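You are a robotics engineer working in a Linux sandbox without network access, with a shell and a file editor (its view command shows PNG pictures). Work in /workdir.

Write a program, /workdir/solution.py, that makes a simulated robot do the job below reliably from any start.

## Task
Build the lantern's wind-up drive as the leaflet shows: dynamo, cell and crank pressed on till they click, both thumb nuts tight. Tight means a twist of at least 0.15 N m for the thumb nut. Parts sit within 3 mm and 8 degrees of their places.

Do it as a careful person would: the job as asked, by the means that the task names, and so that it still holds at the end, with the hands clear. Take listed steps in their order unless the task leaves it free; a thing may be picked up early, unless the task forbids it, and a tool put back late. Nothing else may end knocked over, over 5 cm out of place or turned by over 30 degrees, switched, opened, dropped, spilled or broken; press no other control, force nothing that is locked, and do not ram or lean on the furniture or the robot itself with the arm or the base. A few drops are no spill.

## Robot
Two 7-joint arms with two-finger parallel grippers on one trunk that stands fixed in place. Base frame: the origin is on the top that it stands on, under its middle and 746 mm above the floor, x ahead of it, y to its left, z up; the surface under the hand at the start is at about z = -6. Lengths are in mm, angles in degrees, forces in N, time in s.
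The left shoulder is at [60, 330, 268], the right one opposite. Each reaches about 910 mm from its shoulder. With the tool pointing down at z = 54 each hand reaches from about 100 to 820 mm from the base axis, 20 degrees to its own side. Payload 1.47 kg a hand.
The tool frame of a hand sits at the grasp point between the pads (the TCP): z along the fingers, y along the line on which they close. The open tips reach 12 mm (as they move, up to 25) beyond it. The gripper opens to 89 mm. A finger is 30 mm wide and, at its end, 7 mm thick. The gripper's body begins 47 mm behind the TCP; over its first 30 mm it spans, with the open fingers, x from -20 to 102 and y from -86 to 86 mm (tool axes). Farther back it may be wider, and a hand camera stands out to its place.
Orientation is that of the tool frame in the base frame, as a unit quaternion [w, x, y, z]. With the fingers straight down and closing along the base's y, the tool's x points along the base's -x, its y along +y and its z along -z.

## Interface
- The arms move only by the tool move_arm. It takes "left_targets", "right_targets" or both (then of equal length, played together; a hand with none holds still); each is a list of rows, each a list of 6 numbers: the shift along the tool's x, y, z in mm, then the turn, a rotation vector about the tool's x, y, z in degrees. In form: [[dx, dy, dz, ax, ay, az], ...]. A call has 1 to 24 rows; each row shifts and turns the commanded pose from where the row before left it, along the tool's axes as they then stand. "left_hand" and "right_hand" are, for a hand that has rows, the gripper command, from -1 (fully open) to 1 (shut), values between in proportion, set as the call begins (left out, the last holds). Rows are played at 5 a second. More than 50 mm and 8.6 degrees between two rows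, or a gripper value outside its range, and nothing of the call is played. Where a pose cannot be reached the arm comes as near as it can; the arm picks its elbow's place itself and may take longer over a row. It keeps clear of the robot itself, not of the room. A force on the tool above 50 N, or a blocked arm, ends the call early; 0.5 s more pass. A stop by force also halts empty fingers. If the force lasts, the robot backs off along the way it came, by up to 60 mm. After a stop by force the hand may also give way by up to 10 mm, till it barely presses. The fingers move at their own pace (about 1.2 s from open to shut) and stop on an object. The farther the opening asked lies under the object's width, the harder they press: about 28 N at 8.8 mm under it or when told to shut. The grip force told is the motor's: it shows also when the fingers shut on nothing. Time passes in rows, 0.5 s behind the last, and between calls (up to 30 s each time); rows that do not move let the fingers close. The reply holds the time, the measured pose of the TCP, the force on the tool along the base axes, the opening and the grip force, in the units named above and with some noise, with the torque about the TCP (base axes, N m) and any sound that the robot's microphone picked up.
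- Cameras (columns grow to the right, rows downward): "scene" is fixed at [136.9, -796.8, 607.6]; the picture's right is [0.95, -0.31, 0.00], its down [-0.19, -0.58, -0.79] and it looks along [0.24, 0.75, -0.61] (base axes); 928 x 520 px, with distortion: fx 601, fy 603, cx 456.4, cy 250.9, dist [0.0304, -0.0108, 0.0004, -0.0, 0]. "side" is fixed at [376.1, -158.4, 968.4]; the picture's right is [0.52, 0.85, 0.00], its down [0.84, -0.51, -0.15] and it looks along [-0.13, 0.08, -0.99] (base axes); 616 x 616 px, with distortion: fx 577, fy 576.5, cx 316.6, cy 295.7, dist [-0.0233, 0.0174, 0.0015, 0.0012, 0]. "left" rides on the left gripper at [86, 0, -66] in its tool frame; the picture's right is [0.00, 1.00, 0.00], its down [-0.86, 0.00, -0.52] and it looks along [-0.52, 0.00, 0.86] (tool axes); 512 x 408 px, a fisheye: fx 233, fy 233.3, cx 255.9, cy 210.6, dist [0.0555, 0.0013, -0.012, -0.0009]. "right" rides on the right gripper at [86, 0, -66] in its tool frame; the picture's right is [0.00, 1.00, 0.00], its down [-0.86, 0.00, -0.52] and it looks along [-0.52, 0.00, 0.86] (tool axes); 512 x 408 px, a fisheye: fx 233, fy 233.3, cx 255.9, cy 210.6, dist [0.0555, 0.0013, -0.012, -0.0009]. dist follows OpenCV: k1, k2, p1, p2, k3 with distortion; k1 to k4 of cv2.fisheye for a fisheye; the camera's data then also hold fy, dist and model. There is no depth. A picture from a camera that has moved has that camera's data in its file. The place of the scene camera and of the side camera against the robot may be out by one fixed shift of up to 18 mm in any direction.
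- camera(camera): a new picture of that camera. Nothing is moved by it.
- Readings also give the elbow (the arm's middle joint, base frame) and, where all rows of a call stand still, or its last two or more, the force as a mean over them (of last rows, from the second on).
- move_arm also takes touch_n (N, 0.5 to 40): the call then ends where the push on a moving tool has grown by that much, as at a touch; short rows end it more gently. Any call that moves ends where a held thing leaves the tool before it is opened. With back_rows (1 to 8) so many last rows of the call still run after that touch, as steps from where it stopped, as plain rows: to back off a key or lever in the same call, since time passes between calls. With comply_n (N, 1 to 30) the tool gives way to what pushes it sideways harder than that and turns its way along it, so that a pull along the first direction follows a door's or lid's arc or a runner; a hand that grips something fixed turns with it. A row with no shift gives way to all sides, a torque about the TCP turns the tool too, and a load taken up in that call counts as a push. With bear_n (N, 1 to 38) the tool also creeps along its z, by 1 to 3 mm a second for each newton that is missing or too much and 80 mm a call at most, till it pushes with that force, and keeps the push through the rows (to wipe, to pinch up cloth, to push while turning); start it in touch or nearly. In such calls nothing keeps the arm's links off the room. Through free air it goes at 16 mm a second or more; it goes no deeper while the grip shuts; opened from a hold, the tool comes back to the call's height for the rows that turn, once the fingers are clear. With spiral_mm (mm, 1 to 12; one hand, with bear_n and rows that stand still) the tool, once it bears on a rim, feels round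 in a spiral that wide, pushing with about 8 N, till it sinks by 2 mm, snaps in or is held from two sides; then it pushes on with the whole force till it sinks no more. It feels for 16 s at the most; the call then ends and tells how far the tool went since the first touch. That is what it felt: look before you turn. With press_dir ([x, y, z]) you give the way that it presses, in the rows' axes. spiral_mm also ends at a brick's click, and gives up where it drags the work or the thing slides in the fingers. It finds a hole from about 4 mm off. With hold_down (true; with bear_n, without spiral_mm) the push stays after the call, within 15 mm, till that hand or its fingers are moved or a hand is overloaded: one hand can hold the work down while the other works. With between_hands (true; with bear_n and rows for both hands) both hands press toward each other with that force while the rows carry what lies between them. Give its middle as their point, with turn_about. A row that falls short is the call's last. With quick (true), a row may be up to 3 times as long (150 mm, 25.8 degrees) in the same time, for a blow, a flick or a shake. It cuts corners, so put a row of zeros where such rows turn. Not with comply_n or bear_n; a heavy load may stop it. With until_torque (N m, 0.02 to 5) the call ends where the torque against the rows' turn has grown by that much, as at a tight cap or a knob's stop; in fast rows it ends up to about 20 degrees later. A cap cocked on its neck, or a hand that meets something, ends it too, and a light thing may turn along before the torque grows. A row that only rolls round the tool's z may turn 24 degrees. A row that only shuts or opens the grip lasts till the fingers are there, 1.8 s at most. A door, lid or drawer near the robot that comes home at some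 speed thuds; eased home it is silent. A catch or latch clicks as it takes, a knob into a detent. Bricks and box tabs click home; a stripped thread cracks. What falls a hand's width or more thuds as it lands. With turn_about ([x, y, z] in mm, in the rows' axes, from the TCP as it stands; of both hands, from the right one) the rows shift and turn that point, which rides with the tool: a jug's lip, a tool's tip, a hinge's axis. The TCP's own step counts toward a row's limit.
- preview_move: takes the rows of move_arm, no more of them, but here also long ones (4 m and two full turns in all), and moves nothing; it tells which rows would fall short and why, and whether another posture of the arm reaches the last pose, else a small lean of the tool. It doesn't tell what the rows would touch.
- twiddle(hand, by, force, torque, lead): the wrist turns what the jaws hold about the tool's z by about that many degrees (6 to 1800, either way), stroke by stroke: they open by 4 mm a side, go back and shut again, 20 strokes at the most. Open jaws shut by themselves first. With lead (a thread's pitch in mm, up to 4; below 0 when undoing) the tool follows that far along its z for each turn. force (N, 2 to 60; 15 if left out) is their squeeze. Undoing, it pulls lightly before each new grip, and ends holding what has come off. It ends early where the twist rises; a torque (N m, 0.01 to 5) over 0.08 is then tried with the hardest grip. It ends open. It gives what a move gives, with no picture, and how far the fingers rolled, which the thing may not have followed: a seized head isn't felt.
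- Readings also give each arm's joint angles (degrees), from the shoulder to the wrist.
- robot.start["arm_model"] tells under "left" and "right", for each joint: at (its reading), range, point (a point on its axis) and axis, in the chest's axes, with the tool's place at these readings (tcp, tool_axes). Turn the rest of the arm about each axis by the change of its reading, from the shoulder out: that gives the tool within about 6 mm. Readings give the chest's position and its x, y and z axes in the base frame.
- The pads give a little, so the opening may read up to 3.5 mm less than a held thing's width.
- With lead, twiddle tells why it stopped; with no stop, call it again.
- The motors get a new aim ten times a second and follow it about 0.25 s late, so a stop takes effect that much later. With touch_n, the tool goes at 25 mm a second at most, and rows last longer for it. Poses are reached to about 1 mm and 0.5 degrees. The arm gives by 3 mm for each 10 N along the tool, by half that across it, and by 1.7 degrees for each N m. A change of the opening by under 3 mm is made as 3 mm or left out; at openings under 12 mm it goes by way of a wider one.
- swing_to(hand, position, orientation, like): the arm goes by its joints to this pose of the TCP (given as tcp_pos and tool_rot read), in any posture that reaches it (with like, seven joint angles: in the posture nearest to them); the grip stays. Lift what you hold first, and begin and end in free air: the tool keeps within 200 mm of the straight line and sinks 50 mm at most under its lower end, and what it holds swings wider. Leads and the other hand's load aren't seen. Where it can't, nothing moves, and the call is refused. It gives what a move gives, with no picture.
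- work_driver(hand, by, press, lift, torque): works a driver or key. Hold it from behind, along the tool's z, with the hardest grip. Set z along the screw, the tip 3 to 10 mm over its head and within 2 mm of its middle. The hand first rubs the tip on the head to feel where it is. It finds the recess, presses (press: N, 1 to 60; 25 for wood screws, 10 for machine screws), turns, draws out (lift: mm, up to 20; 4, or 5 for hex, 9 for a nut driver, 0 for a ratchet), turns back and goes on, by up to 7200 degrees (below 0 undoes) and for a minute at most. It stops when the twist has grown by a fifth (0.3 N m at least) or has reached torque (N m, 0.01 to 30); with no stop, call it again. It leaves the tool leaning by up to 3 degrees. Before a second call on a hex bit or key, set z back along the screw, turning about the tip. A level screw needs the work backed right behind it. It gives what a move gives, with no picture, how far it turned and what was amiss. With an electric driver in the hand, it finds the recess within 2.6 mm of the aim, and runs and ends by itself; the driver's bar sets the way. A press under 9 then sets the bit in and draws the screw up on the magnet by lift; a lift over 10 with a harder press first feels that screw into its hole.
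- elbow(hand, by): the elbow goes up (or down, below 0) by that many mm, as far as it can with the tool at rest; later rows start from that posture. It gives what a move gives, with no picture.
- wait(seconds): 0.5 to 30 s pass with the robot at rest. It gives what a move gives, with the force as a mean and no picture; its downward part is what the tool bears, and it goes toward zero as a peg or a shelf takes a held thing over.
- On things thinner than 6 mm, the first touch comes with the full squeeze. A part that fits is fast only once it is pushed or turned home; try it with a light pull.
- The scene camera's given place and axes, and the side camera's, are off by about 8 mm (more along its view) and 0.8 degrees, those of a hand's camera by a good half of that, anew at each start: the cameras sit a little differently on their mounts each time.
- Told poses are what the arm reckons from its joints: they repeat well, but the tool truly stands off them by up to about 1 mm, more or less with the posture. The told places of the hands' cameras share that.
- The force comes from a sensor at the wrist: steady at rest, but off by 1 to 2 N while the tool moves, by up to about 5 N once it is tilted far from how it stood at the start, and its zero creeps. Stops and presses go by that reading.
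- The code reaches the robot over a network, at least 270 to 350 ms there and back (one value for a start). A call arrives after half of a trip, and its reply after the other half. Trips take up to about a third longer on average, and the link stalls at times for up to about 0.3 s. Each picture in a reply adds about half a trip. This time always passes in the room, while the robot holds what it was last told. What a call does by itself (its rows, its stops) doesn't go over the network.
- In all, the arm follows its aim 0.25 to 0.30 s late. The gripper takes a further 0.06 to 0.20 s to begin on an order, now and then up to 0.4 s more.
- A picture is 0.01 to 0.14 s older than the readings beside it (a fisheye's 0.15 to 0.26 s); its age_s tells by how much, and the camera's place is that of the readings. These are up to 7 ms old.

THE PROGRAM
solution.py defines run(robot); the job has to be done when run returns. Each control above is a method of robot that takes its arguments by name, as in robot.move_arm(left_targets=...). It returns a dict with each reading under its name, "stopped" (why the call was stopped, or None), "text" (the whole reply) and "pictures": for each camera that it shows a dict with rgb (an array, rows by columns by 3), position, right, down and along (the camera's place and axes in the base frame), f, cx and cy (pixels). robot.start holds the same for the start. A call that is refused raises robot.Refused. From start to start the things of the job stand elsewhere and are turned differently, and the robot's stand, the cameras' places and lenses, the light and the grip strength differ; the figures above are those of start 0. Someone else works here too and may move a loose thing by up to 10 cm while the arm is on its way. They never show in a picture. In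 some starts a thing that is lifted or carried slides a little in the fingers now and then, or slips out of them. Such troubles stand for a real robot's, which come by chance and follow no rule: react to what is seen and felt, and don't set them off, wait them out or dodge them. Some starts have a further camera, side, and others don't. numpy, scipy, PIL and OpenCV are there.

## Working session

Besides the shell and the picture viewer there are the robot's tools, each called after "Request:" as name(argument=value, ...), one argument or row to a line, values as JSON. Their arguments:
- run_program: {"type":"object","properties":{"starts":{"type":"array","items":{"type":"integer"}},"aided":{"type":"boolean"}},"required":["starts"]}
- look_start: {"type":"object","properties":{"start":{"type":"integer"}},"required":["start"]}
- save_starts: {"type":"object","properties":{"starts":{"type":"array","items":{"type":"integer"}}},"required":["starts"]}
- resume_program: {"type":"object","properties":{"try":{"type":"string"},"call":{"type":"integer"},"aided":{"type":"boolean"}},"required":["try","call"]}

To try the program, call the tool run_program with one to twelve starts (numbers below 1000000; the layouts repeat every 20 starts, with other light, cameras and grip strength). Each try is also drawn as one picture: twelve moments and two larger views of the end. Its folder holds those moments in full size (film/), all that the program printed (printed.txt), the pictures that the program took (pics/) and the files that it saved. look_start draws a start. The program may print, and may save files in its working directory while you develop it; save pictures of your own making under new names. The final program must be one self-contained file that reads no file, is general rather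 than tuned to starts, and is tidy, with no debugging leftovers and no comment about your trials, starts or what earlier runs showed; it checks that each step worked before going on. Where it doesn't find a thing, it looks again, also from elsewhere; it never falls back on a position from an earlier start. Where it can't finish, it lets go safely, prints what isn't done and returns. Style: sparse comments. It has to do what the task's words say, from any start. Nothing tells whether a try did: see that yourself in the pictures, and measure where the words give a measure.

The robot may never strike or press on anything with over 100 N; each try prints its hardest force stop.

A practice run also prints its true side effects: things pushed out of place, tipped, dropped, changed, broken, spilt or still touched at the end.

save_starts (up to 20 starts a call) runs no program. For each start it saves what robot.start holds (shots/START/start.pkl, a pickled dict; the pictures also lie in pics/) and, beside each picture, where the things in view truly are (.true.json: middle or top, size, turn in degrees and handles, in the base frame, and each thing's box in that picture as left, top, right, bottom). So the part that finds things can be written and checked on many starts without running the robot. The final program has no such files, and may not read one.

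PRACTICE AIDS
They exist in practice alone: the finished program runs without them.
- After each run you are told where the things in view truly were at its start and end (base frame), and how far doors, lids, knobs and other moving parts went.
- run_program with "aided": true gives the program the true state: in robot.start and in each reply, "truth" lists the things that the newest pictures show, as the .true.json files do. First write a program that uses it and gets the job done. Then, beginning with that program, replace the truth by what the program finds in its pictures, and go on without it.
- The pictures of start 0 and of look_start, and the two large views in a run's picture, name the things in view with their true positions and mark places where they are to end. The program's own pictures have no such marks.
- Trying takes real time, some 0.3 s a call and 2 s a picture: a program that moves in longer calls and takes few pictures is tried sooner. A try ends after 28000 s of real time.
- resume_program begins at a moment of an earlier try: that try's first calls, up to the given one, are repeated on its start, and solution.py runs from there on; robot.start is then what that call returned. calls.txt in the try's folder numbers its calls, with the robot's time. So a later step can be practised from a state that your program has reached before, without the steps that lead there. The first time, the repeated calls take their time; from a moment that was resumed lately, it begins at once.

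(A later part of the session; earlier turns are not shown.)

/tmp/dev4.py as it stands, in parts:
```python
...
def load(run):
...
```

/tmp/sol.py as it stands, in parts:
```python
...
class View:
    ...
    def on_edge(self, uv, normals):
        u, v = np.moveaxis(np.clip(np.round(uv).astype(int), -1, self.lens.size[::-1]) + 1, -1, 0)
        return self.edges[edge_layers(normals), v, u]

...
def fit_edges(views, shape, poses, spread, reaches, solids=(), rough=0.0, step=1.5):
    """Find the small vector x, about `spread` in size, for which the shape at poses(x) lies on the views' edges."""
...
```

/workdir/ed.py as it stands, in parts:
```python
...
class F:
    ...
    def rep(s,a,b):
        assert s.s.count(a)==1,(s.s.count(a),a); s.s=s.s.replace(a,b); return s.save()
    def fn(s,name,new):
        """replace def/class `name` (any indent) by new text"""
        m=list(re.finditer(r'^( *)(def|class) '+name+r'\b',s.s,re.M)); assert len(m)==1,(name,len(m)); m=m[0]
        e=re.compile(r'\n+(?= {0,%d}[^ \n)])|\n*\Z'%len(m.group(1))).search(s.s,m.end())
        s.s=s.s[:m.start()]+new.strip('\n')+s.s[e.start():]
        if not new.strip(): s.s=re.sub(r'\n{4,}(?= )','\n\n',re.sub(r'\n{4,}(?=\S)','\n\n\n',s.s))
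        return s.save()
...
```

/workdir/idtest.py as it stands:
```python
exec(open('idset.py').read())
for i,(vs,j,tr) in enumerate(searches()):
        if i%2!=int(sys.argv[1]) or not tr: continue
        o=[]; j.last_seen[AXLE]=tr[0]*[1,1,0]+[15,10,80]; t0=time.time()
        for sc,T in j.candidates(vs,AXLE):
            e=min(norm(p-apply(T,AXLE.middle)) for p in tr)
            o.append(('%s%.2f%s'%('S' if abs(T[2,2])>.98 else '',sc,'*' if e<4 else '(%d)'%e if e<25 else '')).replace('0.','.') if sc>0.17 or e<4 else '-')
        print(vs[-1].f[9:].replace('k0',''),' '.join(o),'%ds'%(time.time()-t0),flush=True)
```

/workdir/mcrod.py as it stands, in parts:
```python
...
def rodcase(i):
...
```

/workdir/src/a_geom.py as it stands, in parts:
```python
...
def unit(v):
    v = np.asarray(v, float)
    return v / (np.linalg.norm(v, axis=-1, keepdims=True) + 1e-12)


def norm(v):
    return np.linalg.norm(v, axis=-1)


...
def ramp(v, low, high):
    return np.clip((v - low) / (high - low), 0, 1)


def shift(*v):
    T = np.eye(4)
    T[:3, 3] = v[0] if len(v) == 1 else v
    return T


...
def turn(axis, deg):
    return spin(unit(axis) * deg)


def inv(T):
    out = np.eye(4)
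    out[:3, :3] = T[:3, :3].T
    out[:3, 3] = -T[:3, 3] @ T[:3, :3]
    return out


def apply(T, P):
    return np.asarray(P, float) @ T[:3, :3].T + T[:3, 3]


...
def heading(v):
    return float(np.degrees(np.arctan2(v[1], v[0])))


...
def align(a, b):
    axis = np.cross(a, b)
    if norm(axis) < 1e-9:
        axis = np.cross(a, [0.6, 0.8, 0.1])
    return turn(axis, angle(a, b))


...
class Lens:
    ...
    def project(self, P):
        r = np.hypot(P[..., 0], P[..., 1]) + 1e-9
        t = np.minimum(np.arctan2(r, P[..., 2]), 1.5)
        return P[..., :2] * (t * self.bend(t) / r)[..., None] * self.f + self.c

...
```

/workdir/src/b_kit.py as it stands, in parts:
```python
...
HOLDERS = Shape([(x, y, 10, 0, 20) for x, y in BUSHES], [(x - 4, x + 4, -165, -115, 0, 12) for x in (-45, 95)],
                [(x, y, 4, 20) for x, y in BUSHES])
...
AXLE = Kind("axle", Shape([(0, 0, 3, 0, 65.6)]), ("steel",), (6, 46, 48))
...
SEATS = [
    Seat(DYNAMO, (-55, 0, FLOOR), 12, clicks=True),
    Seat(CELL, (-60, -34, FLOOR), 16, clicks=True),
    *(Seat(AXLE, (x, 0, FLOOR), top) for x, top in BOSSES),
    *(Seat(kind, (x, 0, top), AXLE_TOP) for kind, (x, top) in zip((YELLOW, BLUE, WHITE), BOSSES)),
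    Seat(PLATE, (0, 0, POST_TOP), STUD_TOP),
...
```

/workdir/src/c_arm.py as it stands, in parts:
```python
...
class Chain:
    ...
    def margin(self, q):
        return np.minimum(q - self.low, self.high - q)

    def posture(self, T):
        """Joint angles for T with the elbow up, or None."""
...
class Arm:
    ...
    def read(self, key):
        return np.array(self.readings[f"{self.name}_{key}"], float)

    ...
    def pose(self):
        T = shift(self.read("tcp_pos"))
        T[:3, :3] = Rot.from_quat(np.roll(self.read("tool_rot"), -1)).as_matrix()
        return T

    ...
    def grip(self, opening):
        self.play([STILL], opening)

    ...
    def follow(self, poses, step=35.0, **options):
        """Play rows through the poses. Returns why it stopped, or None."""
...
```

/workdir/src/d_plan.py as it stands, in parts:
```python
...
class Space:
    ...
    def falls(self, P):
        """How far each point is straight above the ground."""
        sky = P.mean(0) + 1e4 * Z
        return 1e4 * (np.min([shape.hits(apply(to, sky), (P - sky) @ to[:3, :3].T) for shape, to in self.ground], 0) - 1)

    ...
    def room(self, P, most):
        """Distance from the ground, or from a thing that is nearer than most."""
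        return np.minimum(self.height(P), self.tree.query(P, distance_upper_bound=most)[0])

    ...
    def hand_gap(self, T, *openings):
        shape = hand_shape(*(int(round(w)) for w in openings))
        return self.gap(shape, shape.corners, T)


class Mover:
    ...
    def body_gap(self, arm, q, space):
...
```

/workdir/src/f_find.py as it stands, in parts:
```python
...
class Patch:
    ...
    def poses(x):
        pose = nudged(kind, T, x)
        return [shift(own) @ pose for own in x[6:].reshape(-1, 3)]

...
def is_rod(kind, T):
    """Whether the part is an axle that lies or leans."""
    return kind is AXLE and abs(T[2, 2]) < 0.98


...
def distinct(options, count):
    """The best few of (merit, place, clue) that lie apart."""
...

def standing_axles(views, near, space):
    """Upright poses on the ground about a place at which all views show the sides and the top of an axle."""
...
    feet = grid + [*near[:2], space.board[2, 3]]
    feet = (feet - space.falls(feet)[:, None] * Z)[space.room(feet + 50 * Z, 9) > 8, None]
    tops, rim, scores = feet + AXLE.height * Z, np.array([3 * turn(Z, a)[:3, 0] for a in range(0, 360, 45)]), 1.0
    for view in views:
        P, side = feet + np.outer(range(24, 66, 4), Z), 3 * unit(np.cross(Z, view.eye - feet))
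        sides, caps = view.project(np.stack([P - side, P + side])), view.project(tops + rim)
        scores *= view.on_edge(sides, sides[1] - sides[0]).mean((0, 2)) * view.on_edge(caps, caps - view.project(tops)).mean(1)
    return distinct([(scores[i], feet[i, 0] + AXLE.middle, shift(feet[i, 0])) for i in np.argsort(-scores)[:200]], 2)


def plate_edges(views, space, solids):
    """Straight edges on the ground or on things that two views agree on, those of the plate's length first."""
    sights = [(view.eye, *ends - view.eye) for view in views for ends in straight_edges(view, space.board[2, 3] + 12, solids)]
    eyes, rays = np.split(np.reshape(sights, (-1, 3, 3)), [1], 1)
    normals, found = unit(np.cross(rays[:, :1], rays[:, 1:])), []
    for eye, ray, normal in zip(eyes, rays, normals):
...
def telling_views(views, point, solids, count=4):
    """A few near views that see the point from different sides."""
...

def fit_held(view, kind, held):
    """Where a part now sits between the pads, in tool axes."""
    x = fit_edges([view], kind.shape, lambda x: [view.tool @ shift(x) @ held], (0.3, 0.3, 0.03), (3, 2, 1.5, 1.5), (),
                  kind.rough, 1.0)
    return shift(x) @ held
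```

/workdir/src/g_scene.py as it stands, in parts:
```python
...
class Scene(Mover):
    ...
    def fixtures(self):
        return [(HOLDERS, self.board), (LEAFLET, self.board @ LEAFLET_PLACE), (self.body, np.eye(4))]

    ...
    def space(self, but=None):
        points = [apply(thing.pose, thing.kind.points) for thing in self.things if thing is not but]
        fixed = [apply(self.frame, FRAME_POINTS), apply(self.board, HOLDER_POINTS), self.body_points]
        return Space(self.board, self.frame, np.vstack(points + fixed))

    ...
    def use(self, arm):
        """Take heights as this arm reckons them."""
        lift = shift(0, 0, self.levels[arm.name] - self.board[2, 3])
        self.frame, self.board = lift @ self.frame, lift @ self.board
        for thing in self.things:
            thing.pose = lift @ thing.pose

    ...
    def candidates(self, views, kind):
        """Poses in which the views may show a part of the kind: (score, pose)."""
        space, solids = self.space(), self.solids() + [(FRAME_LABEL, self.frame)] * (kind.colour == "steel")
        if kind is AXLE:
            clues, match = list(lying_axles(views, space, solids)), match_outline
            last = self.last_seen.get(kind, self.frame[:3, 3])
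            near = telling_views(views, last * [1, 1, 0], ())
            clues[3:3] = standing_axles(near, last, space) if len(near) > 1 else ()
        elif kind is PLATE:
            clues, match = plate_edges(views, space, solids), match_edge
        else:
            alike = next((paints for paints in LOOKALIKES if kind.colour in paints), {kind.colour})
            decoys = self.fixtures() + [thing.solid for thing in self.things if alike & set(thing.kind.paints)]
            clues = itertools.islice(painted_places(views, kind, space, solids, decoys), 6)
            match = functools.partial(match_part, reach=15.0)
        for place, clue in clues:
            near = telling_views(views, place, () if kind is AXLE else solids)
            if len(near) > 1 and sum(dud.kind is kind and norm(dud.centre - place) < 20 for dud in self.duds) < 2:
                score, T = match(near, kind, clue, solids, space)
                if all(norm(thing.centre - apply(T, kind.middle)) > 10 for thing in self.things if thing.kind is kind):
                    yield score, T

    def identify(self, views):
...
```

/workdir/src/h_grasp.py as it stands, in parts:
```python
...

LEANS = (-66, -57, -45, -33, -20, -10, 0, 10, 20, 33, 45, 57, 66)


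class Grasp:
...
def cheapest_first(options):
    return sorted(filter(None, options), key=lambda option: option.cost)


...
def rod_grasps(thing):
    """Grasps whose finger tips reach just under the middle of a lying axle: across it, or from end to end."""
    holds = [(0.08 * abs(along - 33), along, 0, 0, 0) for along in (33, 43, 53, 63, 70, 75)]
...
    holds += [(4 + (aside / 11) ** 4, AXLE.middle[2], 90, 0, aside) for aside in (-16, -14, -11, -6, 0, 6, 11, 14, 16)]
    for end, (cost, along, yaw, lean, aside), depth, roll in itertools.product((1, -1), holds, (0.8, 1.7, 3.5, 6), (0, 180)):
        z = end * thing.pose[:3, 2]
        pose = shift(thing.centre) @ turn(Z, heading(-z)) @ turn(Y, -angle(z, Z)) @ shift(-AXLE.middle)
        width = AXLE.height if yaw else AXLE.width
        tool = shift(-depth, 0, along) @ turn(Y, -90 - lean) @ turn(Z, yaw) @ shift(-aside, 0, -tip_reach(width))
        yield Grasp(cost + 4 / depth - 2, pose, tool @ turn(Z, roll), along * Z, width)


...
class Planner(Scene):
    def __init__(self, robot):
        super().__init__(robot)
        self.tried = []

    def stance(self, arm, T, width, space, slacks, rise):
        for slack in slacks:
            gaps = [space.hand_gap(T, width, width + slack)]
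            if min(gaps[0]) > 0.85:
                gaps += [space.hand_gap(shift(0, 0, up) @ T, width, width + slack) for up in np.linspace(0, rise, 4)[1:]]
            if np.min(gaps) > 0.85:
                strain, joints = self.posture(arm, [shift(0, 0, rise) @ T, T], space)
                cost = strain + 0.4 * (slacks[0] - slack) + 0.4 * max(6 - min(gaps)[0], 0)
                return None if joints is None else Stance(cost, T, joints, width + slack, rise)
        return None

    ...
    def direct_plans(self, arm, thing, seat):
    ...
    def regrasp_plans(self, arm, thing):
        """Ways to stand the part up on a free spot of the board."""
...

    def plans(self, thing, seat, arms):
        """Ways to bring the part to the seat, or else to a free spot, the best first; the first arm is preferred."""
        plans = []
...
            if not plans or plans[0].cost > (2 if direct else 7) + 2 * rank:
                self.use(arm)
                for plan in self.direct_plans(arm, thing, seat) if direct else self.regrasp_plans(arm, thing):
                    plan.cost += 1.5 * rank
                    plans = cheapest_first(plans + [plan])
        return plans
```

View /tmp/a.png

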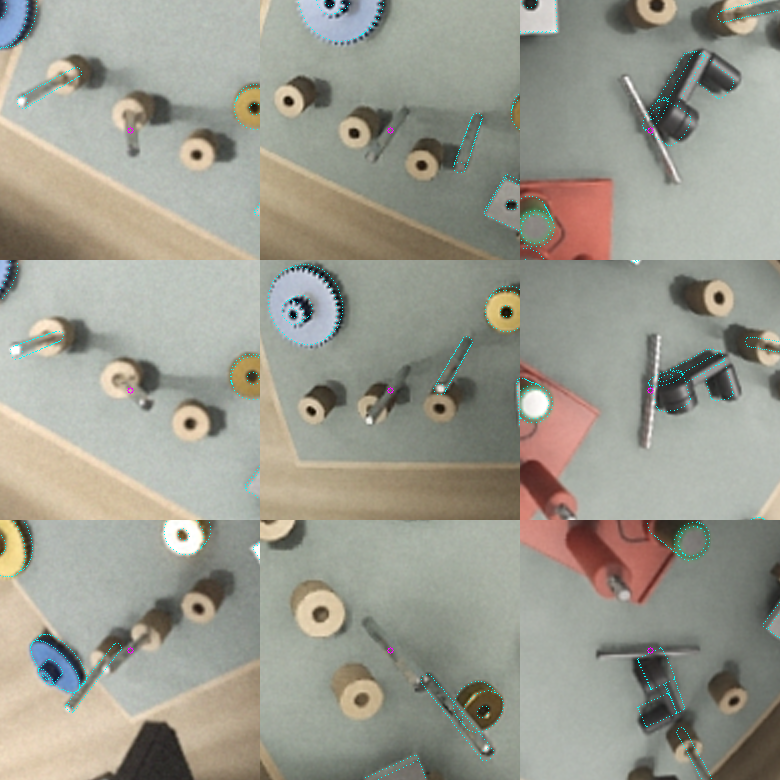

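```bash
cd /workdir && cat > /tmp/e.py <<'EOF'
from ed import F
f=F('f_find.py')
f.fn('standing_axles','''
def standing_axles(views, near, space):
    """Poses upright on the ground about a place, or cocked in a bush, at which all views show an axle's sides and top."""
    grid = np.stack(np.meshgrid(*[np.arange(-100, 100, 1.25)] * 2, [8]), -1).reshape(-1, 3)
    feet = grid + [*near[:2], space.board[2, 3]]
    feet = (feet - space.falls(feet)[:, None] * Z)[space.room(feet + 50 * Z, 9) > 8]
    leans = unit(grid[norm(grid) < 28] + 52 * Z)
    cocked = [(mouth - way * 1.8 / max(norm(way[:2]), 0.09), way) for mouth in apply(space.board, HOLDERS.circles[:, [0, 1, 3]])
              if space.room(mouth + 20 * Z, 9) > 8 for way in leans]
    feet, ways = np.split(np.array([(foot, Z) for foot in feet] + cocked), 2, 1)
    tops, rim, scores = feet + AXLE.height * ways, np.array([3 * turn(Z, a)[:3, 0] for a in range(0, 360, 45)]), 1.0
    for view in views:
        P, side = feet + np.arange(24, 66, 4)[:, None] * ways, 3 * unit(np.cross(ways, view.eye - feet))
        sides, caps = view.project(np.stack([P - side, P + side])), view.project(tops + rim)
        scores *= view.on_edge(sides, sides[1] - sides[0]).mean((0, 2)) * view.on_edge(caps, caps - view.project(tops)).mean(1)
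    return distinct([(scores[i], (feet + tops)[i, 0] / 2, shift(feet[i, 0]) @ align(Z, ways[i, 0]))
                     for i in np.argsort(-scores)[:200]], 2)
''')
f.rep('abs(T[2, 2]) < 0.98','abs(T[2, 2]) < 0.84')
f.rep('"""Whether the part is an axle that lies or leans."""','"""Whether the part is an axle that lies."""')
g=F('g_scene.py')
g.rep('''            last = self.last_seen.get(kind, self.frame[:3, 3])
''','')
g.rep('''        if kind is AXLE:
            clues,''','''        last = self.last_seen.get(kind, self.frame[:3, 3]) * [1, 1, 0]
        if kind is AXLE:
            clues,''')
g.rep('telling_views(views, last * [1, 1, 0], ())','telling_views(views, last, ())')
g.rep('''                    yield score, T
''','''                    yield score - 0.15 * ramp(norm(place - last), 80, 220) * (kind is AXLE), T
''')
EOF
python3 - < /tmp/e.py; sed -i 's/abs(T\[2,2\])>.98/abs(T[2,2])>.84/' idtest.py; OMP_NUM_THREADS=1 timeout 280 python3 idtest.py 0 | tr '\n' ';'; OMP_NUM_THREADS=1 timeout 280 python3 idtest.py 1 | tr '\n' ';'; echo; grep -v '] [lr]D[0-9]*([^)]*) [0-9]*s' /tmp/o1; wc -l /tmp/o1
```

```text
100/115 S.54* S.31 1s;100/231 .22 - S.70* S.61* - 4s;101/162 .68* .69* S.26 S.21 - - - - 7s;102/124 .57* .37(19) .51(4) S.34 4s;102/205 .50 S.55* S.55* .48 6s;103/160 S.52* 2s;104/121 S.50* S.33 1s;104/204 .72* .18 - S.57* S.40* .48 - - .72* - 10s;105/162 S.56* S.28(17) 1s;106/122 S.61* 1s;106/220 .39* - - S.25 S.26 4s;107/173 - - S.55* S.55* 3s;108/125 .42* S.28 S.23 .37* - 4s;108/205 .64* .44(7) S.26 S.24 .24 .54* .54* .40(8) - 10s;109/160 .35 S.38* 3s;110/121 .27 S.40(6) 2s;110/222 .35 S.53* - 2s;111/161 .73* .73* S.25 S.22 - 4s;20/284 S.32* 1s;34/310 .48* .42 .21 S.25 - 5s;100/181 .37 S.64* S.50* 2s;101/123 .74* .73* S.32 S.32 - - - 6s;101/204 S.66* S.66*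 3s;102/165 .70* .68* S.39 S.27(23) .69* .69* .69* - 9s;103/117 .50* .44 .44 S.29 S.28 - .38(14) .30 7s;103/199 .41* .41 S.55* S.40(10) .24(20) 5s;104/163 .55* .24 S.40* S.31 3s;105/117 .39 S.44* S.23 2s;105/203 .22(11) - S.45* S.29* 3s;106/179 .80* .80* .80* S.35 S.24 .40 5s;107/118 - - S.64* - - 6s;107/212 .73* - - S.20 3s;108/165 .48(4) .32(9) .47(5) S.23 - - .30(13) .22(6) .28 9s;109/118 .39* .39* 3s;109/202 .54* .44* S.23 S.20 .37 .40* .33 .54* 10s;110/171 .30 - S.58* 4s;111/122 .76* .75* .27 S.22 S.21 5s;111/200 .76* .75* .75* S.57* S.31(7) - 6s;25/225 .30* .30 S.25 S.23 3s;34/465 .59* - S.32 S.23 .38 - - 7s;
3 seat2 [-158. -122.    3.] rR38(0,0,s33,w66,c-0.0) rD4(28,62,s59,w6,c0.9) 18s
4 seat2 [-191. -157.    3.] NOPLAN 9s
5 seat1 [ -78. -119.    3.] rR31(0,0,s53,w6,c-0.0) rD4(28,62,s59,w6,c0.9) 21s
8 seat2 [-105. -117.    3.] lR28(0,0,s53,w6,c-0.0) lR28(0,0,s33,w6,c-0.0) rR26(0,0,s33,w6,c0.0) rD5(36,54,s59,w6,c0.8) 30s
15 seat3 [-112. -135.    3.] lR28(0,0,s63,w6,c-0.0) rD7(45,45,s59,w6,c-0.7) 19s
17 seat2 [-155. -141.    3.] NOPLAN 9s
18 seat3 [-43. -90.   3.] lR26(0,0,s33,w6,c-0.0) lD6(36,54,s59,w6,c0.8) 21s
19 seat1 [-44.  18.   9.] NOPLAN 22s
24 seat2 [-124.  -99.    3.] lR27(0,0,s33,w6,c-0.0) rD7(28,62,s59,w6,c0.9) 16s
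27 seat2 [  0. -16.   9.] NOPLAN 24s
30 seat3 [ -5. -38.   9.] lR38(28,28,s59,w6,c0.5) lD7(28,62,s59,w6,c0.9) 31s
31 /tmp/o1
```

```bash
cd /workdir && cat > /tmp/e.py <<'EOF'
from ed import F
F('g_scene.py').rep('() if kind is AXLE else solids)','self.fixtures() if kind is AXLE else solids)')
EOF
python3 - < /tmp/e.py; (OMP_NUM_THREADS=1 timeout 280 python3 idtest.py 0 | tr '\n' ';' > /tmp/o2 &) ; OMP_NUM_THREADS=1 timeout 280 python3 idtest.py 1 | tr '\n' ';'; sleep 10; cat /tmp/o2;  cat > /tmp/s.py <<'EOF'
exec(open('/workdir/mcrod.py').read())
for i in (4,17,19,27):
    j,t,seat=rodcase(i); sp=j.space(t); print('\n',i,t.centre,heading((inv(j.frame)@t.pose)[:,2]))
    gs=sorted(rod_grasps(t),key=lambda g:-min(sp.hand_gap(g.pose@g.tool,g.width,g.width+3)))
    for g in gs[:40:6]:
        T=g.pose@g.tool; o=[]
        for arm in j.arms.values():
            q=arm.chain.posture(T); o.append(None if q is None else (arm.chain.margin(q).min().round(),q[5].round(),j.body_gap(arm,q,sp).round()))
        print(g.width,round(g.lean),g.point[2],np.round(sp.hand_gap(T,g.width,g.width+3),1),np.array(o[0]),np.array(o[1]))
EOF
python3 - < /tmp/s.py
```

```text
100/181 S.64* S.50* 2s;101/123 .74* .73* S.32 S.32 - - - 10s;101/204 S.66* S.66* 6s;102/165 .70* .68* S.39 S.27(23) .69* .69* .69* .25 14s;103/117 .50* .44 S.29 S.28 .38(14) .30 10s;103/199 .41* S.55* S.40(10) .24(20) 7s;104/163 .55* .24 S.40* S.31 5s;105/117 S.44* S.23 2s;105/203 .22(11) - S.45* S.29* 5s;106/179 .80* .80* .80* S.35 S.24 6s;107/118 - - S.64* - - 8s;107/212 .73* - - S.20 6s;108/165 .48(4) .32(9) .47(5) S.23 - - .30(13) .28 12s;109/118 .39* .39* 7s;109/202 .54* .44* S.23 S.20 .37 .40* .33 .54* 17s;110/171 - S.58* 2s;111/122 .76* .75* S.22 S.21 3s;111/200 .76* .75* .75* S.57* S.31(7) - 5s;25/225 .30* .30 S.25 S.23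 3s;34/465 .59* - S.32 S.23 - 5s;100/115 S.54* S.31 2s;100/231 .22 - S.70* S.61* - 7s;101/162 .68* .69* S.26 S.21 - - - - 10s;102/124 .57* .37(19) .51(4) S.34 6s;102/205 .50 S.55* S.55* 6s;103/160 S.52* 4s;104/121 S.50* S.33 1s;104/204 .72* .18 - S.57* S.40* - - .72* 13s;105/162 S.56* S.28(17) 2s;106/122 S.61* 2s;106/220 .39* - - S.25 S.26 9s;107/173 - - S.55* S.55* 6s;108/125 .42* S.28 S.23 .37* - 8s;108/205 .64* .44(7) S.26 S.24 .24 .54* .54* .40(8) 18s;109/160 S.38* 4s;110/121 S.40(6) 1s;110/222 S.53* - 1s;111/161 .73* .73* S.25 S.22 - 7s;20/284 S.32* 1s;34/310 .48* .21 S.25 7s;
 4 [158.55 204.24   9.  ] 9.956975321019932
65.6 90 33.0 [1.3 2.3] [-12.  40. -82.] [ 69.  38. -22.]
65.6 90 33.0 [1.3 2.3] [-12.  41. -84.] [ 69.  38. -24.]
6 90 75.0 [0.8 2.1] None [  7.  44. -48.]
65.6 90 33.0 [0.4 1.4] [-12.  41. -85.] [ 69.  38. -25.]
65.6 90 33.0 [0.4 1.4] [-12.  41. -86.] [ 69.  38. -25.]
65.6 90 33.0 [0.  1.4] [ -8.  32. -65.] [71. 39. -6.]
65.6 90 33.0 [-0.   2.3] [-11.  39. -79.] [ 70.  38. -19.]

 17 [169.55 167.21   9.  ] 63.20619972130879
6 90 70.0 [7.2 2.1] [-10.  38. -72.] [ 65.  37. -16.]
6 90 75.0 [12.   1.2] [-11.  40. -77.] [ 66.  37. -19.]
65.6 90 33.0 [0.3 2.3] [ -2.  25. -32.] [58. 34. 25.]
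6 90 63.0 [0.2 2.1] [ -8.  36. -65.] [ 64.  37. -11.]
65.6 90 33.0 [-0.6  1.4] [ -2.  25. -32.] [58. 34. 25.]
6 90 70.0 [ 7.2 -0.6] [-10.  37. -72.] [ 65.  37. -16.]
6 35 59.0 [-1.1 -0.6] [-15.  59. -96.] [ 29.  92. -63.]

 19 [378.1   50.28  11.  ] 158.1564449265564
65.6 90 33.0 [0.5 0.8] [ 42.  28. 144.] [ 58.  34. 152.]
65.6 90 33.0 [-0.2  0.8] [ 14.  28. 144.] [ 58.  34. 152.]
65.6 90 33.0 [-0.2  2.3] [ 45.  29. 142.] [ 59.  35. 142.]
65.6 90 33.0 [-0.2 -0.1] [ 14.  29. 148.] [ 59.  34. 149.]
65.6 90 33.0 [-0.2  2.3] [ 14.  29. 140.] [ 59.  35. 140.]
6 35 59.0 [-0.3 -0.6] [21. 62. 43.] None
65.6 90 33.0 [-1.1  1.4] [ 14.  29. 144.] [ 59.  34. 144.]

 27 [ 374.89 -151.05   12.  ] 31.26569686961305
6 62 59.0 [1.2 2.1] None [ 36.  42. 121.]
6 62 59.0 [-0.5 -0.6] [ 48.  -7. 120.] [ 36.  42. 121.]
6 54 59.0 [-0.7  2.1] [ 42. -21.  95.] [ 30.  50. 132.]
6 54 54.0 [-1.3  2.1] [ 43. -21.  95.] [ 30.  50. 131.]
6 54 48.0 [-1.3  1.2] [ -3. -20.  94.] [ 38.  49. 129.]
6 90 70.0 [-1.5  1. ] [ 69.  39. 157.] [30. 25. 98.]
6 54 48.0 [-1.8 -0.6] [ 45. -20.  92.] [ 30.  49. 130.]
```

```bash
cd /workdir && pkill -f mcrod; cat > /tmp/e.py <<'EOF'
from ed import F
h=F('h_grasp.py')
h.rep('''    holds += [(2 + (lean / 45) ** 2, along, 0, lean, 15) for along in (34, 48, 54, 59) for lean in (10, 20, 28, 36, 45, 55)]
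''','''    holds += [(2 + (lean / 45) ** 2, along, 0, lean, 15) for along in (6, 30, 48, 54, 60) for lean in (10, 20, 28, 36, 45, 55)]
    holds += [(9 + abs(lean) / 20, AXLE.middle[2], 90, lean, 15 * np.sign(lean)) for lean in (-35, -15, 15, 35)]
''')
h.rep('self.tried = []','self.tried, self.clearance = [], CLEARANCES[0]')
h.rep('if min(gaps[0]) > 0.85:','if min(gaps[0]) > self.clearance:')
h.rep('if np.min(gaps) > 0.85:','if np.min(gaps) > self.clearance:')
h.rep('LEANS = (-66, -57, -45, -33, -20, -10, 0, 10, 20, 33, 45, 57, 66)\n','LEANS = (-66, -57, -45, -33, -20, -10, 0, 10, 20, 33, 45, 57, 66)\nCLEARANCES = (0.85, 0.1)\n')
h.fn('plans','''
    def plans(self, thing, seat, arms):
        """Ways to bring the part to the seat, or else to a free spot, the best first; the first arm is preferred."""
        plans, clearances = [], list(CLEARANCES)
        while clearances and not plans:
            self.clearance = clearances.pop(0)
            for direct, (rank, arm) in itertools.product((True, False) if seat else (False,), enumerate(arms)):
                if not plans or plans[0].cost > (2 if direct else 7) + 2 * rank:
                    self.use(arm)
                    for plan in self.direct_plans(arm, thing, seat) if direct else self.regrasp_plans(arm, thing):
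                        plan.cost += 1.5 * rank
                        plans = cheapest_first(plans + [plan])
        return plans
''')
F('f_find.py').fn('fit_held','''
def fit_held(view, kind, held):
    """Where a part now sits between the pads, in tool axes. An axle that was taken lying is least sure lengthwise."""
    spread = (0.05, 0.2, 1.0) if is_rod(kind, held) else (0.3, 0.3, 0.03)
    return held @ shift(fit_edges([view], kind.shape, lambda x: [view.tool @ held @ shift(x)], spread, (3, 2, 1.5, 1.5), (),
                                  kind.rough, 1.0))
''')
EOF
python3 - < /tmp/e.py
cat > drop.py <<'EOF'


# dev only: lets go of steel parts on their way, to practise the recovery
SEATS[:] = [s for s in SEATS if s.kind is AXLE]
_reach, _left = Arm.reach, {AXLE: 2}
def reach(self, poses):
    if self.load and _left.get(self.load.thing.kind) and not hasattr(self.load.thing, 'found'):
        _left[self.load.thing.kind] -= 1
        rng = np.random.default_rng(int(abs(self.pose[0, 3]) * 100))
        far = np.cumsum([0] + [norm(a[:3, 3] - b[:3, 3]) for a, b in zip(poses, poses[1:])])
        self.follow(poses[:max(1, int(np.searchsorted(far, rng.uniform(0.15, 0.9) * far[-2])))])
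        if self.load.thing.kind is AXLE: self.follow([self.aim @ turn([*rng.normal(size=2), 0], 10)])
        self.grip(self.opening + 14); self.grip(0)
    return _reach(self, poses)
Arm.reach = reach
_identify = Scene.identify
def identify(self, views):
    n = len(self.things); _identify(self, views)
    for t in self.things[n:]: t.found = True
Scene.identify = identify
CAP = 650
EOF
(for i in 4 17 19 27; do OMP_NUM_THREADS=1 python3 mcrod.py $i $((i+1)); done > /tmp/o1 2>&1 &) ; OMP_NUM_THREADS=1 timeout 500 python3 dry.py 0 1 0.03 2>&1 | tail -22; cat /tmp/o1
```

```text
TROUBLE the yellow gear slipped out
Trying again: the yellow gear slipped out
TROUBLE the white gear slipped out
Trying again: the white gear slipped out
TROUBLE the crank is not where it was
Trying again: the crank is not where it was
TROUBLE the crank has moved
Trying again: the crank has moved
done
12 114
4 seat2 [-191. -157.    3.] NOPLAN 23s
17 seat2 [-155. -141.    3.] rR31(10,10,s6,w6,c-0.2) rR27(0,0,s33,w6,c0.0) rD4(36,54,s60,w6,c0.8) 32s
19 seat1 [-44.  18.   9.] lD11(55,35,s60,w6,c-0.6) 52s
```

```bash
cd /workdir && cat src/[a-z]_*.py dbg.py drop.py > solution.py && python3 -c "import solution"
```

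```text
(no output)
```

Request:
run_program(
  starts=[100,101,102,103,105,106,108,111],
  aided=true,
)

```text
start 100: the program ran to its end; ended at 654 s after 313 calls; force stops 0; side effects: none; picture: runs/016_start100/film.png
truly, at the start (base frame, mm): axle middle [239.0, 56.0, 40.0], turned -87.0 degrees; axle middle [241.0, 11.0, 40.0], turned -87.0 degrees; axle middle [244.0, -34.0, 40.0], turned -87.0 degrees; yellow gear middle [392.0, 126.0, 13.0], turned 164.0 degrees; blue gear middle [446.0, 26.0, 17.0], turned 113.0 degrees; white gear middle [215.0, -392.0, 26.0], turned -54.0 degrees; top plate middle [253.0, -184.0, 22.0], turned -87.0 degrees; dynamo middle [486.0, -87.0, 23.0], turned -31.0 degrees; storage cell middle [292.0, 125.0, 7.0], turned 121.0 degrees; thumb nut middle [282.0, -36.0, 13.0], turned -101.0 degrees; thumb nut middle [207.0, -330.0, 13.0], turned 15.0 degrees; lantern crank middle [474.0, -366.0, 16.0], turned -168.0 degrees; lantern drive frame middle [391.0, -150.0, 46.0], turned -87.0 degrees; project board middle [456.0, -146.0, 13.0], turned -87.0 degrees; leaflet middle [619.0, -137.0, 140.0], turned -87.0 degrees
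truly, at the end (base frame, mm): axle middle [393.0, -191.0, 46.0], turned -148.0 degrees; axle middle [391.0, -159.0, 46.0], turned -119.0 degrees; axle middle [390.0, -126.0, 46.0], turned -132.0 degrees; yellow gear middle [392.0, 126.0, 13.0], turned 164.0 degrees; blue gear middle [446.0, 26.0, 17.0], turned 113.0 degrees; white gear middle [215.0, -392.0, 26.0], turned -54.0 degrees; top plate middle [253.0, -184.0, 22.0], turned -87.0 degrees; dynamo middle [486.0, -87.0, 23.0], turned -31.0 degrees; storage cell middle [292.0, 125.0, 7.0], turned 121.0 degrees; thumb nut middle [282.0, -36.0, 13.0], turned -101.0 degrees; thumb nut middle [207.0, -330.0, 13.0], turned 15.0 degrees; lantern crank middle [474.0, -366.0, 16.0], turned -168.0 degrees
Trying again: the axle slipped out
Trying again: the axle slipped out
Done: the drive is built, its three press fits have clicked and both nuts are tight.
calls 313 cpu 148 clock 653.3

start 101: the program ran to its end; ended at 695 s after 339 calls; force stops 0; side effects: none; picture: runs/016_start101/film.png
truly, at the start (base frame, mm): axle middle [160.0, 158.0, 39.0], turned -86.0 degrees; axle middle [164.0, 113.0, 39.0], turned -86.0 degrees; axle middle [167.0, 68.0, 39.0], turned -86.0 degrees; yellow gear middle [283.0, 229.0, 12.0], turned -76.0 degrees; blue gear middle [341.0, 154.0, 16.0], turned 62.0 degrees; white gear middle [400.0, -274.0, 25.0], turned -158.0 degrees; top plate middle [179.0, -81.0, 21.0], turned -86.0 degrees; dynamo middle [163.0, 226.0, 13.0], turned 70.0 degrees; storage cell middle [124.0, 17.0, 15.0], turned -87.0 degrees; thumb nut middle [336.0, -279.0, 12.0], turned -8.0 degrees; thumb nut middle [492.0, -289.0, 12.0], turned 92.0 degrees; lantern crank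 middle [295.0, -193.0, 15.0], turned -126.0 degrees; leaflet middle [544.0, -28.0, 139.0], turned -86.0 degrees; lantern drive frame middle [316.0, -46.0, 45.0], turned -86.0 degrees; project board middle [381.0, -41.0, 12.0], turned -86.0 degrees
truly, at the end (base frame, mm): axle middle [320.0, -88.0, 45.0], turned -116.0 degrees; axle middle [314.0, -23.0, 45.0], turned 120.0 degrees; axle middle [317.0, -55.0, 45.0], turned 81.0 degrees; yellow gear middle [283.0, 229.0, 12.0], turned -76.0 degrees; blue gear middle [341.0, 154.0, 16.0], turned 62.0 degrees; white gear middle [400.0, -274.0, 25.0], turned -158.0 degrees; top plate middle [179.0, -81.0, 21.0], turned -86.0 degrees; dynamo middle [163.0, 226.0, 13.0], turned 70.0 degrees; storage cell middle [124.0, 15.0, 15.0], turned -97.0 degrees; thumb nut middle [336.0, -279.0, 12.0], turned -8.0 degrees; thumb nut middle [492.0, -289.0, 12.0], turned 92.0 degrees; lantern crank middle [295.0, -193.0, 15.0], turned -126.0 degrees
Trying again: the axle slipped out
Trying again: the axle slipped out
Trying again: the axle slipped out
Done: the drive is built, its three press fits have clicked and both nuts are tight.
calls 339 cpu 172 clock 694.7

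start 102: the program ran to its end; ended at 606 s after 302 calls; force stops 0; side effects: none; picture: runs/016_start102/film.png
truly, at the start (base frame, mm): axle middle [205.0, 247.0, 40.0], turned -96.0 degrees; axle middle [200.0, 202.0, 40.0], turned -96.0 degrees; axle middle [196.0, 158.0, 40.0], turned -96.0 degrees; yellow gear middle [278.0, 256.0, 17.0], turned 60.0 degrees; blue gear middle [441.0, 287.0, 13.0], turned -68.0 degrees; white gear middle [291.0, -182.0, 26.0], turned 165.0 degrees; top plate middle [181.0, 8.0, 22.0], turned -96.0 degrees; dynamo middle [209.0, 306.0, 18.0], turned 179.0 degrees; storage cell middle [403.0, -79.0, 16.0], turned 24.0 degrees; thumb nut middle [407.0, 7.0, 13.0], turned -79.0 degrees; thumb nut middle [399.0, -262.0, 10.0], turned 166.0 degrees; lantern crank middle [112.0, -35.0, 12.0], turned -157.0 degrees; leaflet middle [550.0, -4.0, 140.0], turned -96.0 degrees; lantern drive frame middle [323.0, 19.0, 45.0], turned -96.0 degrees; project board middle [387.0, 13.0, 13.0], turned -96.0 degrees
truly, at the end (base frame, mm): axle middle [318.0, -23.0, 46.0], turned -126.0 degrees; axle middle [321.0, 9.0, 46.0], turned -124.0 degrees; axle middle [325.0, 41.0, 46.0], turned -84.0 degrees; yellow gear middle [278.0, 256.0, 17.0], turned 60.0 degrees; blue gear middle [441.0, 287.0, 13.0], turned -68.0 degrees; white gear middle [291.0, -182.0, 26.0], turned 165.0 degrees; top plate middle [181.0, 8.0, 22.0], turned -96.0 degrees; dynamo middle [209.0, 306.0, 18.0], turned 179.0 degrees; storage cell middle [405.0, -78.0, 16.0], turned 20.0 degrees; thumb nut middle [407.0, 7.0, 13.0], turned -79.0 degrees; thumb nut middle [399.0, -262.0, 10.0], turned 166.0 degrees; lantern crank middle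 [111.0, -36.0, 12.0], turned -157.0 degrees
Trying again: the axle slipped out
Trying again: the axle is not where it was
Trying again: the axle slipped out
Done: the drive is built, its three press fits have clicked and both nuts are tight.
calls 302 cpu 127 clock 605.9

start 103: the program ran to its end; ended at 630 s after 340 calls; force stops 0; side effects: none; picture: runs/016_start103/film.png
truly, at the start (base frame, mm): axle middle [233.0, 134.0, 32.0], turned -92.0 degrees; axle middle [231.0, 89.0, 32.0], turned -92.0 degrees; axle middle [229.0, 44.0, 32.0], turned -92.0 degrees; yellow gear middle [341.0, 153.0, 9.0], turned 132.0 degrees; blue gear middle [248.0, 198.0, 5.0], turned 180.0 degrees; white gear middle [491.0, -348.0, 18.0], turned -168.0 degrees; top plate middle [222.0, -106.0, 14.0], turned -92.0 degrees; dynamo middle [178.0, -80.0, 15.0], turned -154.0 degrees; storage cell middle [421.0, 195.0, -1.0], turned 29.0 degrees; thumb nut middle [220.0, -315.0, 5.0], turned 126.0 degrees; thumb nut middle [267.0, 28.0, 5.0], turned -9.0 degrees; lantern crank middle [328.0, -319.0, 8.0], turned 154.0 degrees; leaflet middle [592.0, -97.0, 132.0], turned -92.0 degrees; lantern drive frame middle [363.0, -87.0, 38.0], turned -92.0 degrees; project board middle [428.0, -90.0, 5.0], turned -92.0 degrees
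truly, at the end (base frame, mm): axle middle [364.0, -97.0, 38.0], turned -48.0 degrees; axle middle [365.0, -64.0, 38.0], turned -119.0 degrees; axle middle [363.0, -129.0, 38.0], turned 72.0 degrees; yellow gear middle [341.0, 153.0, 9.0], turned 132.0 degrees; blue gear middle [248.0, 198.0, 5.0], turned 180.0 degrees; white gear middle [491.0, -348.0, 18.0], turned -168.0 degrees; top plate middle [222.0, -106.0, 14.0], turned -92.0 degrees; dynamo middle [178.0, -80.0, 15.0], turned -154.0 degrees; storage cell middle [421.0, 195.0, -1.0], turned 29.0 degrees; thumb nut middle [220.0, -315.0, 5.0], turned 126.0 degrees; thumb nut middle [267.0, 28.0, 5.0], turned -9.0 degrees; lantern crank middle [328.0, -319.0, 8.0], turned 154.0 degrees
Trying again: the axle slipped out
Trying again: the axle slipped out
Trying again: the axle has moved
Trying again: the fingers missed the axle
Done: the drive is built, its three press fits have clicked and both nuts are tight.
calls 340 cpu 132 clock 630.3

start 105: the program ran to its end; ended at 663 s after 334 calls; force stops 0; side effects: none; picture: runs/016_start105/film.png
truly, at the start (base frame, mm): axle middle [234.0, 104.0, 32.0], turned -93.0 degrees; axle middle [231.0, 59.0, 32.0], turned -93.0 degrees; axle middle [229.0, 14.0, 32.0], turned -93.0 degrees; yellow gear middle [364.0, 94.0, 9.0], turned 74.0 degrees; blue gear middle [236.0, 168.0, 5.0], turned -35.0 degrees; white gear middle [420.0, -278.0, 18.0], turned 13.0 degrees; top plate middle [220.0, -136.0, 14.0], turned -93.0 degrees; dynamo middle [191.0, 63.0, 15.0], turned -177.0 degrees; storage cell middle [360.0, 170.0, -1.0], turned 76.0 degrees; thumb nut middle [167.0, -110.0, 5.0], turned 49.0 degrees; thumb nut middle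 [254.0, -394.0, -4.0], turned -113.0 degrees; lantern crank middle [334.0, -268.0, 8.0], turned -80.0 degrees; leaflet middle [590.0, -131.0, 132.0], turned -93.0 degrees; project board middle [426.0, -122.0, 5.0], turned -93.0 degrees; lantern drive frame middle [362.0, -119.0, 38.0], turned -93.0 degrees
truly, at the end (base frame, mm): axle middle [361.0, -129.0, 38.0], turned -106.0 degrees; axle middle [359.0, -161.0, 38.0], turned -128.0 degrees; axle middle [363.0, -96.0, 38.0], turned 86.0 degrees; yellow gear middle [364.0, 94.0, 9.0], turned 74.0 degrees; blue gear middle [236.0, 168.0, 5.0], turned -35.0 degrees; white gear middle [420.0, -278.0, 18.0], turned 13.0 degrees; top plate middle [220.0, -136.0, 14.0], turned -93.0 degrees; dynamo middle [191.0, 63.0, 15.0], turned -177.0 degrees; storage cell middle [360.0, 170.0, -1.0], turned 76.0 degrees; thumb nut middle [167.0, -110.0, 5.0], turned 49.0 degrees; thumb nut middle [254.0, -394.0, -4.0], turned -113.0 degrees; lantern crank middle [334.0, -268.0, 8.0], turned -80.0 degrees
Trying again: the axle slipped out
Trying again: the axle slipped out
Trying again: the axle is not where it was
Done: the drive is built, its three press fits have clicked and both nuts are tight.
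calls 334 cpu 168 clock 662.1

start 106: the program ran to its end; ended at 531 s after 269 calls; force stops 0; side effects: none; picture: runs/016_start106/film.png
truly, at the start (base frame, mm): axle middle [266.0, 167.0, 34.0], turned -89.0 degrees; axle middle [267.0, 122.0, 34.0], turned -89.0 degrees; axle middle [267.0, 77.0, 34.0], turned -89.0 degrees; yellow gear middle [388.0, 217.0, 10.0], turned -37.0 degrees; blue gear middle [492.0, 114.0, 10.0], turned 103.0 degrees; white gear middle [327.0, -333.0, 15.0], turned 172.0 degrees; top plate middle [269.0, -73.0, 15.0], turned -89.0 degrees; dynamo middle [504.0, 28.0, 17.0], turned -147.0 degrees; storage cell middle [312.0, -99.0, 10.0], turned 109.0 degrees; thumb nut middle [428.0, -216.0, 6.0], turned 156.0 degrees; thumb nut middle [272.0, -246.0, 6.0], turned 85.0 degrees; lantern crank middle [204.0, -215.0, 5.0], turned 155.0 degrees; leaflet middle [637.0, -45.0, 134.0], turned -89.0 degrees; lantern drive frame middle [408.0, -47.0, 39.0], turned -89.0 degrees; project board middle [473.0, -46.0, 6.0], turned -89.0 degrees
truly, at the end (base frame, mm): axle middle [409.0, -89.0, 40.0], turned -88.0 degrees; axle middle [408.0, -57.0, 40.0], turned 78.0 degrees; axle middle [408.0, -24.0, 40.0], turned -150.0 degrees; yellow gear middle [388.0, 217.0, 10.0], turned -37.0 degrees; blue gear middle [492.0, 114.0, 10.0], turned 103.0 degrees; white gear middle [327.0, -334.0, 15.0], turned 172.0 degrees; top plate middle [269.0, -73.0, 15.0], turned -89.0 degrees; dynamo middle [504.0, 28.0, 17.0], turned -147.0 degrees; storage cell middle [311.0, -97.0, 10.0], turned 110.0 degrees; thumb nut middle [428.0, -216.0, 6.0], turned 156.0 degrees; thumb nut middle [272.0, -246.0, 6.0],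 turned 85.0 degrees; lantern crank middle [204.0, -215.0, 5.0], turned 155.0 degrees
Trying again: the axle slipped out
Trying again: the axle slipped out
Done: the drive is built, its three press fits have clicked and both nuts are tight.
calls 269 cpu 113 clock 530.4

start 108: the program ran to its end; ended at 1329 s after 655 calls; force stops 0; side effects: none; picture: runs/016_start108/film.png
truly, at the start (base frame, mm): axle middle [274.0, 240.0, 39.0], turned -94.0 degrees; axle middle [271.0, 195.0, 39.0], turned -94.0 degrees; axle middle [267.0, 150.0, 39.0], turned -94.0 degrees; yellow gear middle [475.0, 277.0, 14.0], turned -161.0 degrees; blue gear middle [486.0, -17.0, 15.0], turned 95.0 degrees; white gear middle [469.0, -209.0, 25.0], turned 57.0 degrees; top plate middle [257.0, 1.0, 20.0], turned -94.0 degrees; dynamo middle [415.0, 290.0, 17.0], turned -86.0 degrees; storage cell middle [317.0, 98.0, 15.0], turned 66.0 degrees; thumb nut middle [301.0, -37.0, 11.0], turned 16.0 degrees; thumb nut middle [219.0, 50.0, 11.0], turned -15.0 degrees; lantern crank middle [337.0, -148.0, 14.0], turned 37.0 degrees; leaflet middle [626.0, 0.0, 138.0], turned -94.0 degrees; project board middle [463.0, 11.0, 11.0], turned -94.0 degrees; lantern drive frame middle [398.0, 16.0, 44.0], turned -94.0 degrees
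truly, at the end (base frame, mm): axle middle [400.0, 38.0, 45.0], turned -154.0 degrees; axle middle [398.0, 6.0, 45.0], turned -124.0 degrees; axle middle [334.0, 56.0, 9.0], turned 149.0 degrees; yellow gear middle [514.0, 318.0, 6.0], turned -165.0 degrees; blue gear middle [486.0, -17.0, 15.0], turned 95.0 degrees; white gear middle [469.0, -209.0, 25.0], turned 57.0 degrees; top plate middle [257.0, 1.0, 20.0], turned -94.0 degrees; dynamo middle [415.0, 290.0, 16.0], turned -86.0 degrees; storage cell middle [294.0, 78.0, 14.0], turned -138.0 degrees; thumb nut middle [301.0, -37.0, 11.0], turned 16.0 degrees; thumb nut middle [219.0, 50.0, 11.0], turned -15.0 degrees; lantern crank middle [337.0, -148.0, 14.0], turned 37.0 degrees
Trying again: the axle slipped out
Trying again: the axle slipped out
Trying again: the axle slipped out
Trying again: the axle slipped out
Trying again: the axle has moved
Trying again: the axle is not where it was
Trying again: the axle is not where it was
Trying again: the axle is not where it was
Trying again: the axle is not where it was
Trying again: the axle is not where it was
Trying again: no way to take hold of the axle
Trying again: no way to take hold of the axle
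Trying again: the axle is not where it was
calls 656 cpu 399 clock 1328.8
CRASH RuntimeError('call cap')

start 111: the program ran to its end; ended at 561 s after 271 calls; force stops 0; side effects: none; picture: runs/016_start111/film.png
truly, at the start (base frame, mm): axle middle [219.0, 219.0, 36.0], turned -90.0 degrees; axle middle [219.0, 174.0, 36.0], turned -90.0 degrees; axle middle [220.0, 129.0, 36.0], turned -90.0 degrees; yellow gear middle [349.0, 191.0, 13.0], turned -169.0 degrees; blue gear middle [340.0, 289.0, 8.0], turned 3.0 degrees; white gear middle [337.0, -210.0, 22.0], turned 38.0 degrees; top plate middle [221.0, -21.0, 18.0], turned -90.0 degrees; dynamo middle [264.0, 109.0, 19.0], turned 76.0 degrees; storage cell middle [445.0, -147.0, 12.0], turned 139.0 degrees; thumb nut middle [195.0, -150.0, 9.0], turned 78.0 degrees; thumb nut middle [219.0, -194.0, 9.0], turned 54.0 degrees; lantern crank middle [168.0, 67.0, 12.0], turned 66.0 degrees; leaflet middle [589.0, 7.0, 136.0], turned -90.0 degrees; lantern drive frame middle [360.0, 6.0, 41.0], turned -90.0 degrees; project board middle [425.0, 6.0, 9.0], turned -90.0 degrees
truly, at the end (base frame, mm): axle middle [361.0, -37.0, 42.0], turned -150.0 degrees; axle middle [360.0, -4.0, 42.0], turned 61.0 degrees; axle middle [360.0, 29.0, 42.0], turned -135.0 degrees; yellow gear middle [351.0, 194.0, 13.0], turned -169.0 degrees; blue gear middle [340.0, 289.0, 8.0], turned 3.0 degrees; white gear middle [337.0, -210.0, 22.0], turned 38.0 degrees; top plate middle [221.0, -21.0, 18.0], turned -90.0 degrees; dynamo middle [264.0, 109.0, 19.0], turned 76.0 degrees; storage cell middle [443.0, -146.0, 12.0], turned 144.0 degrees; thumb nut middle [195.0, -150.0, 9.0],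 turned 78.0 degrees; thumb nut middle [219.0, -194.0, 9.0], turned 54.0 degrees; lantern crank middle [168.0, 67.0, 12.0], turned 65.0 degrees
Trying again: the axle slipped out
Trying again: the axle slipped out
Done: the drive is built, its three press fits have clicked and both nuts are tight.
calls 271 cpu 118 clock 561.0
```

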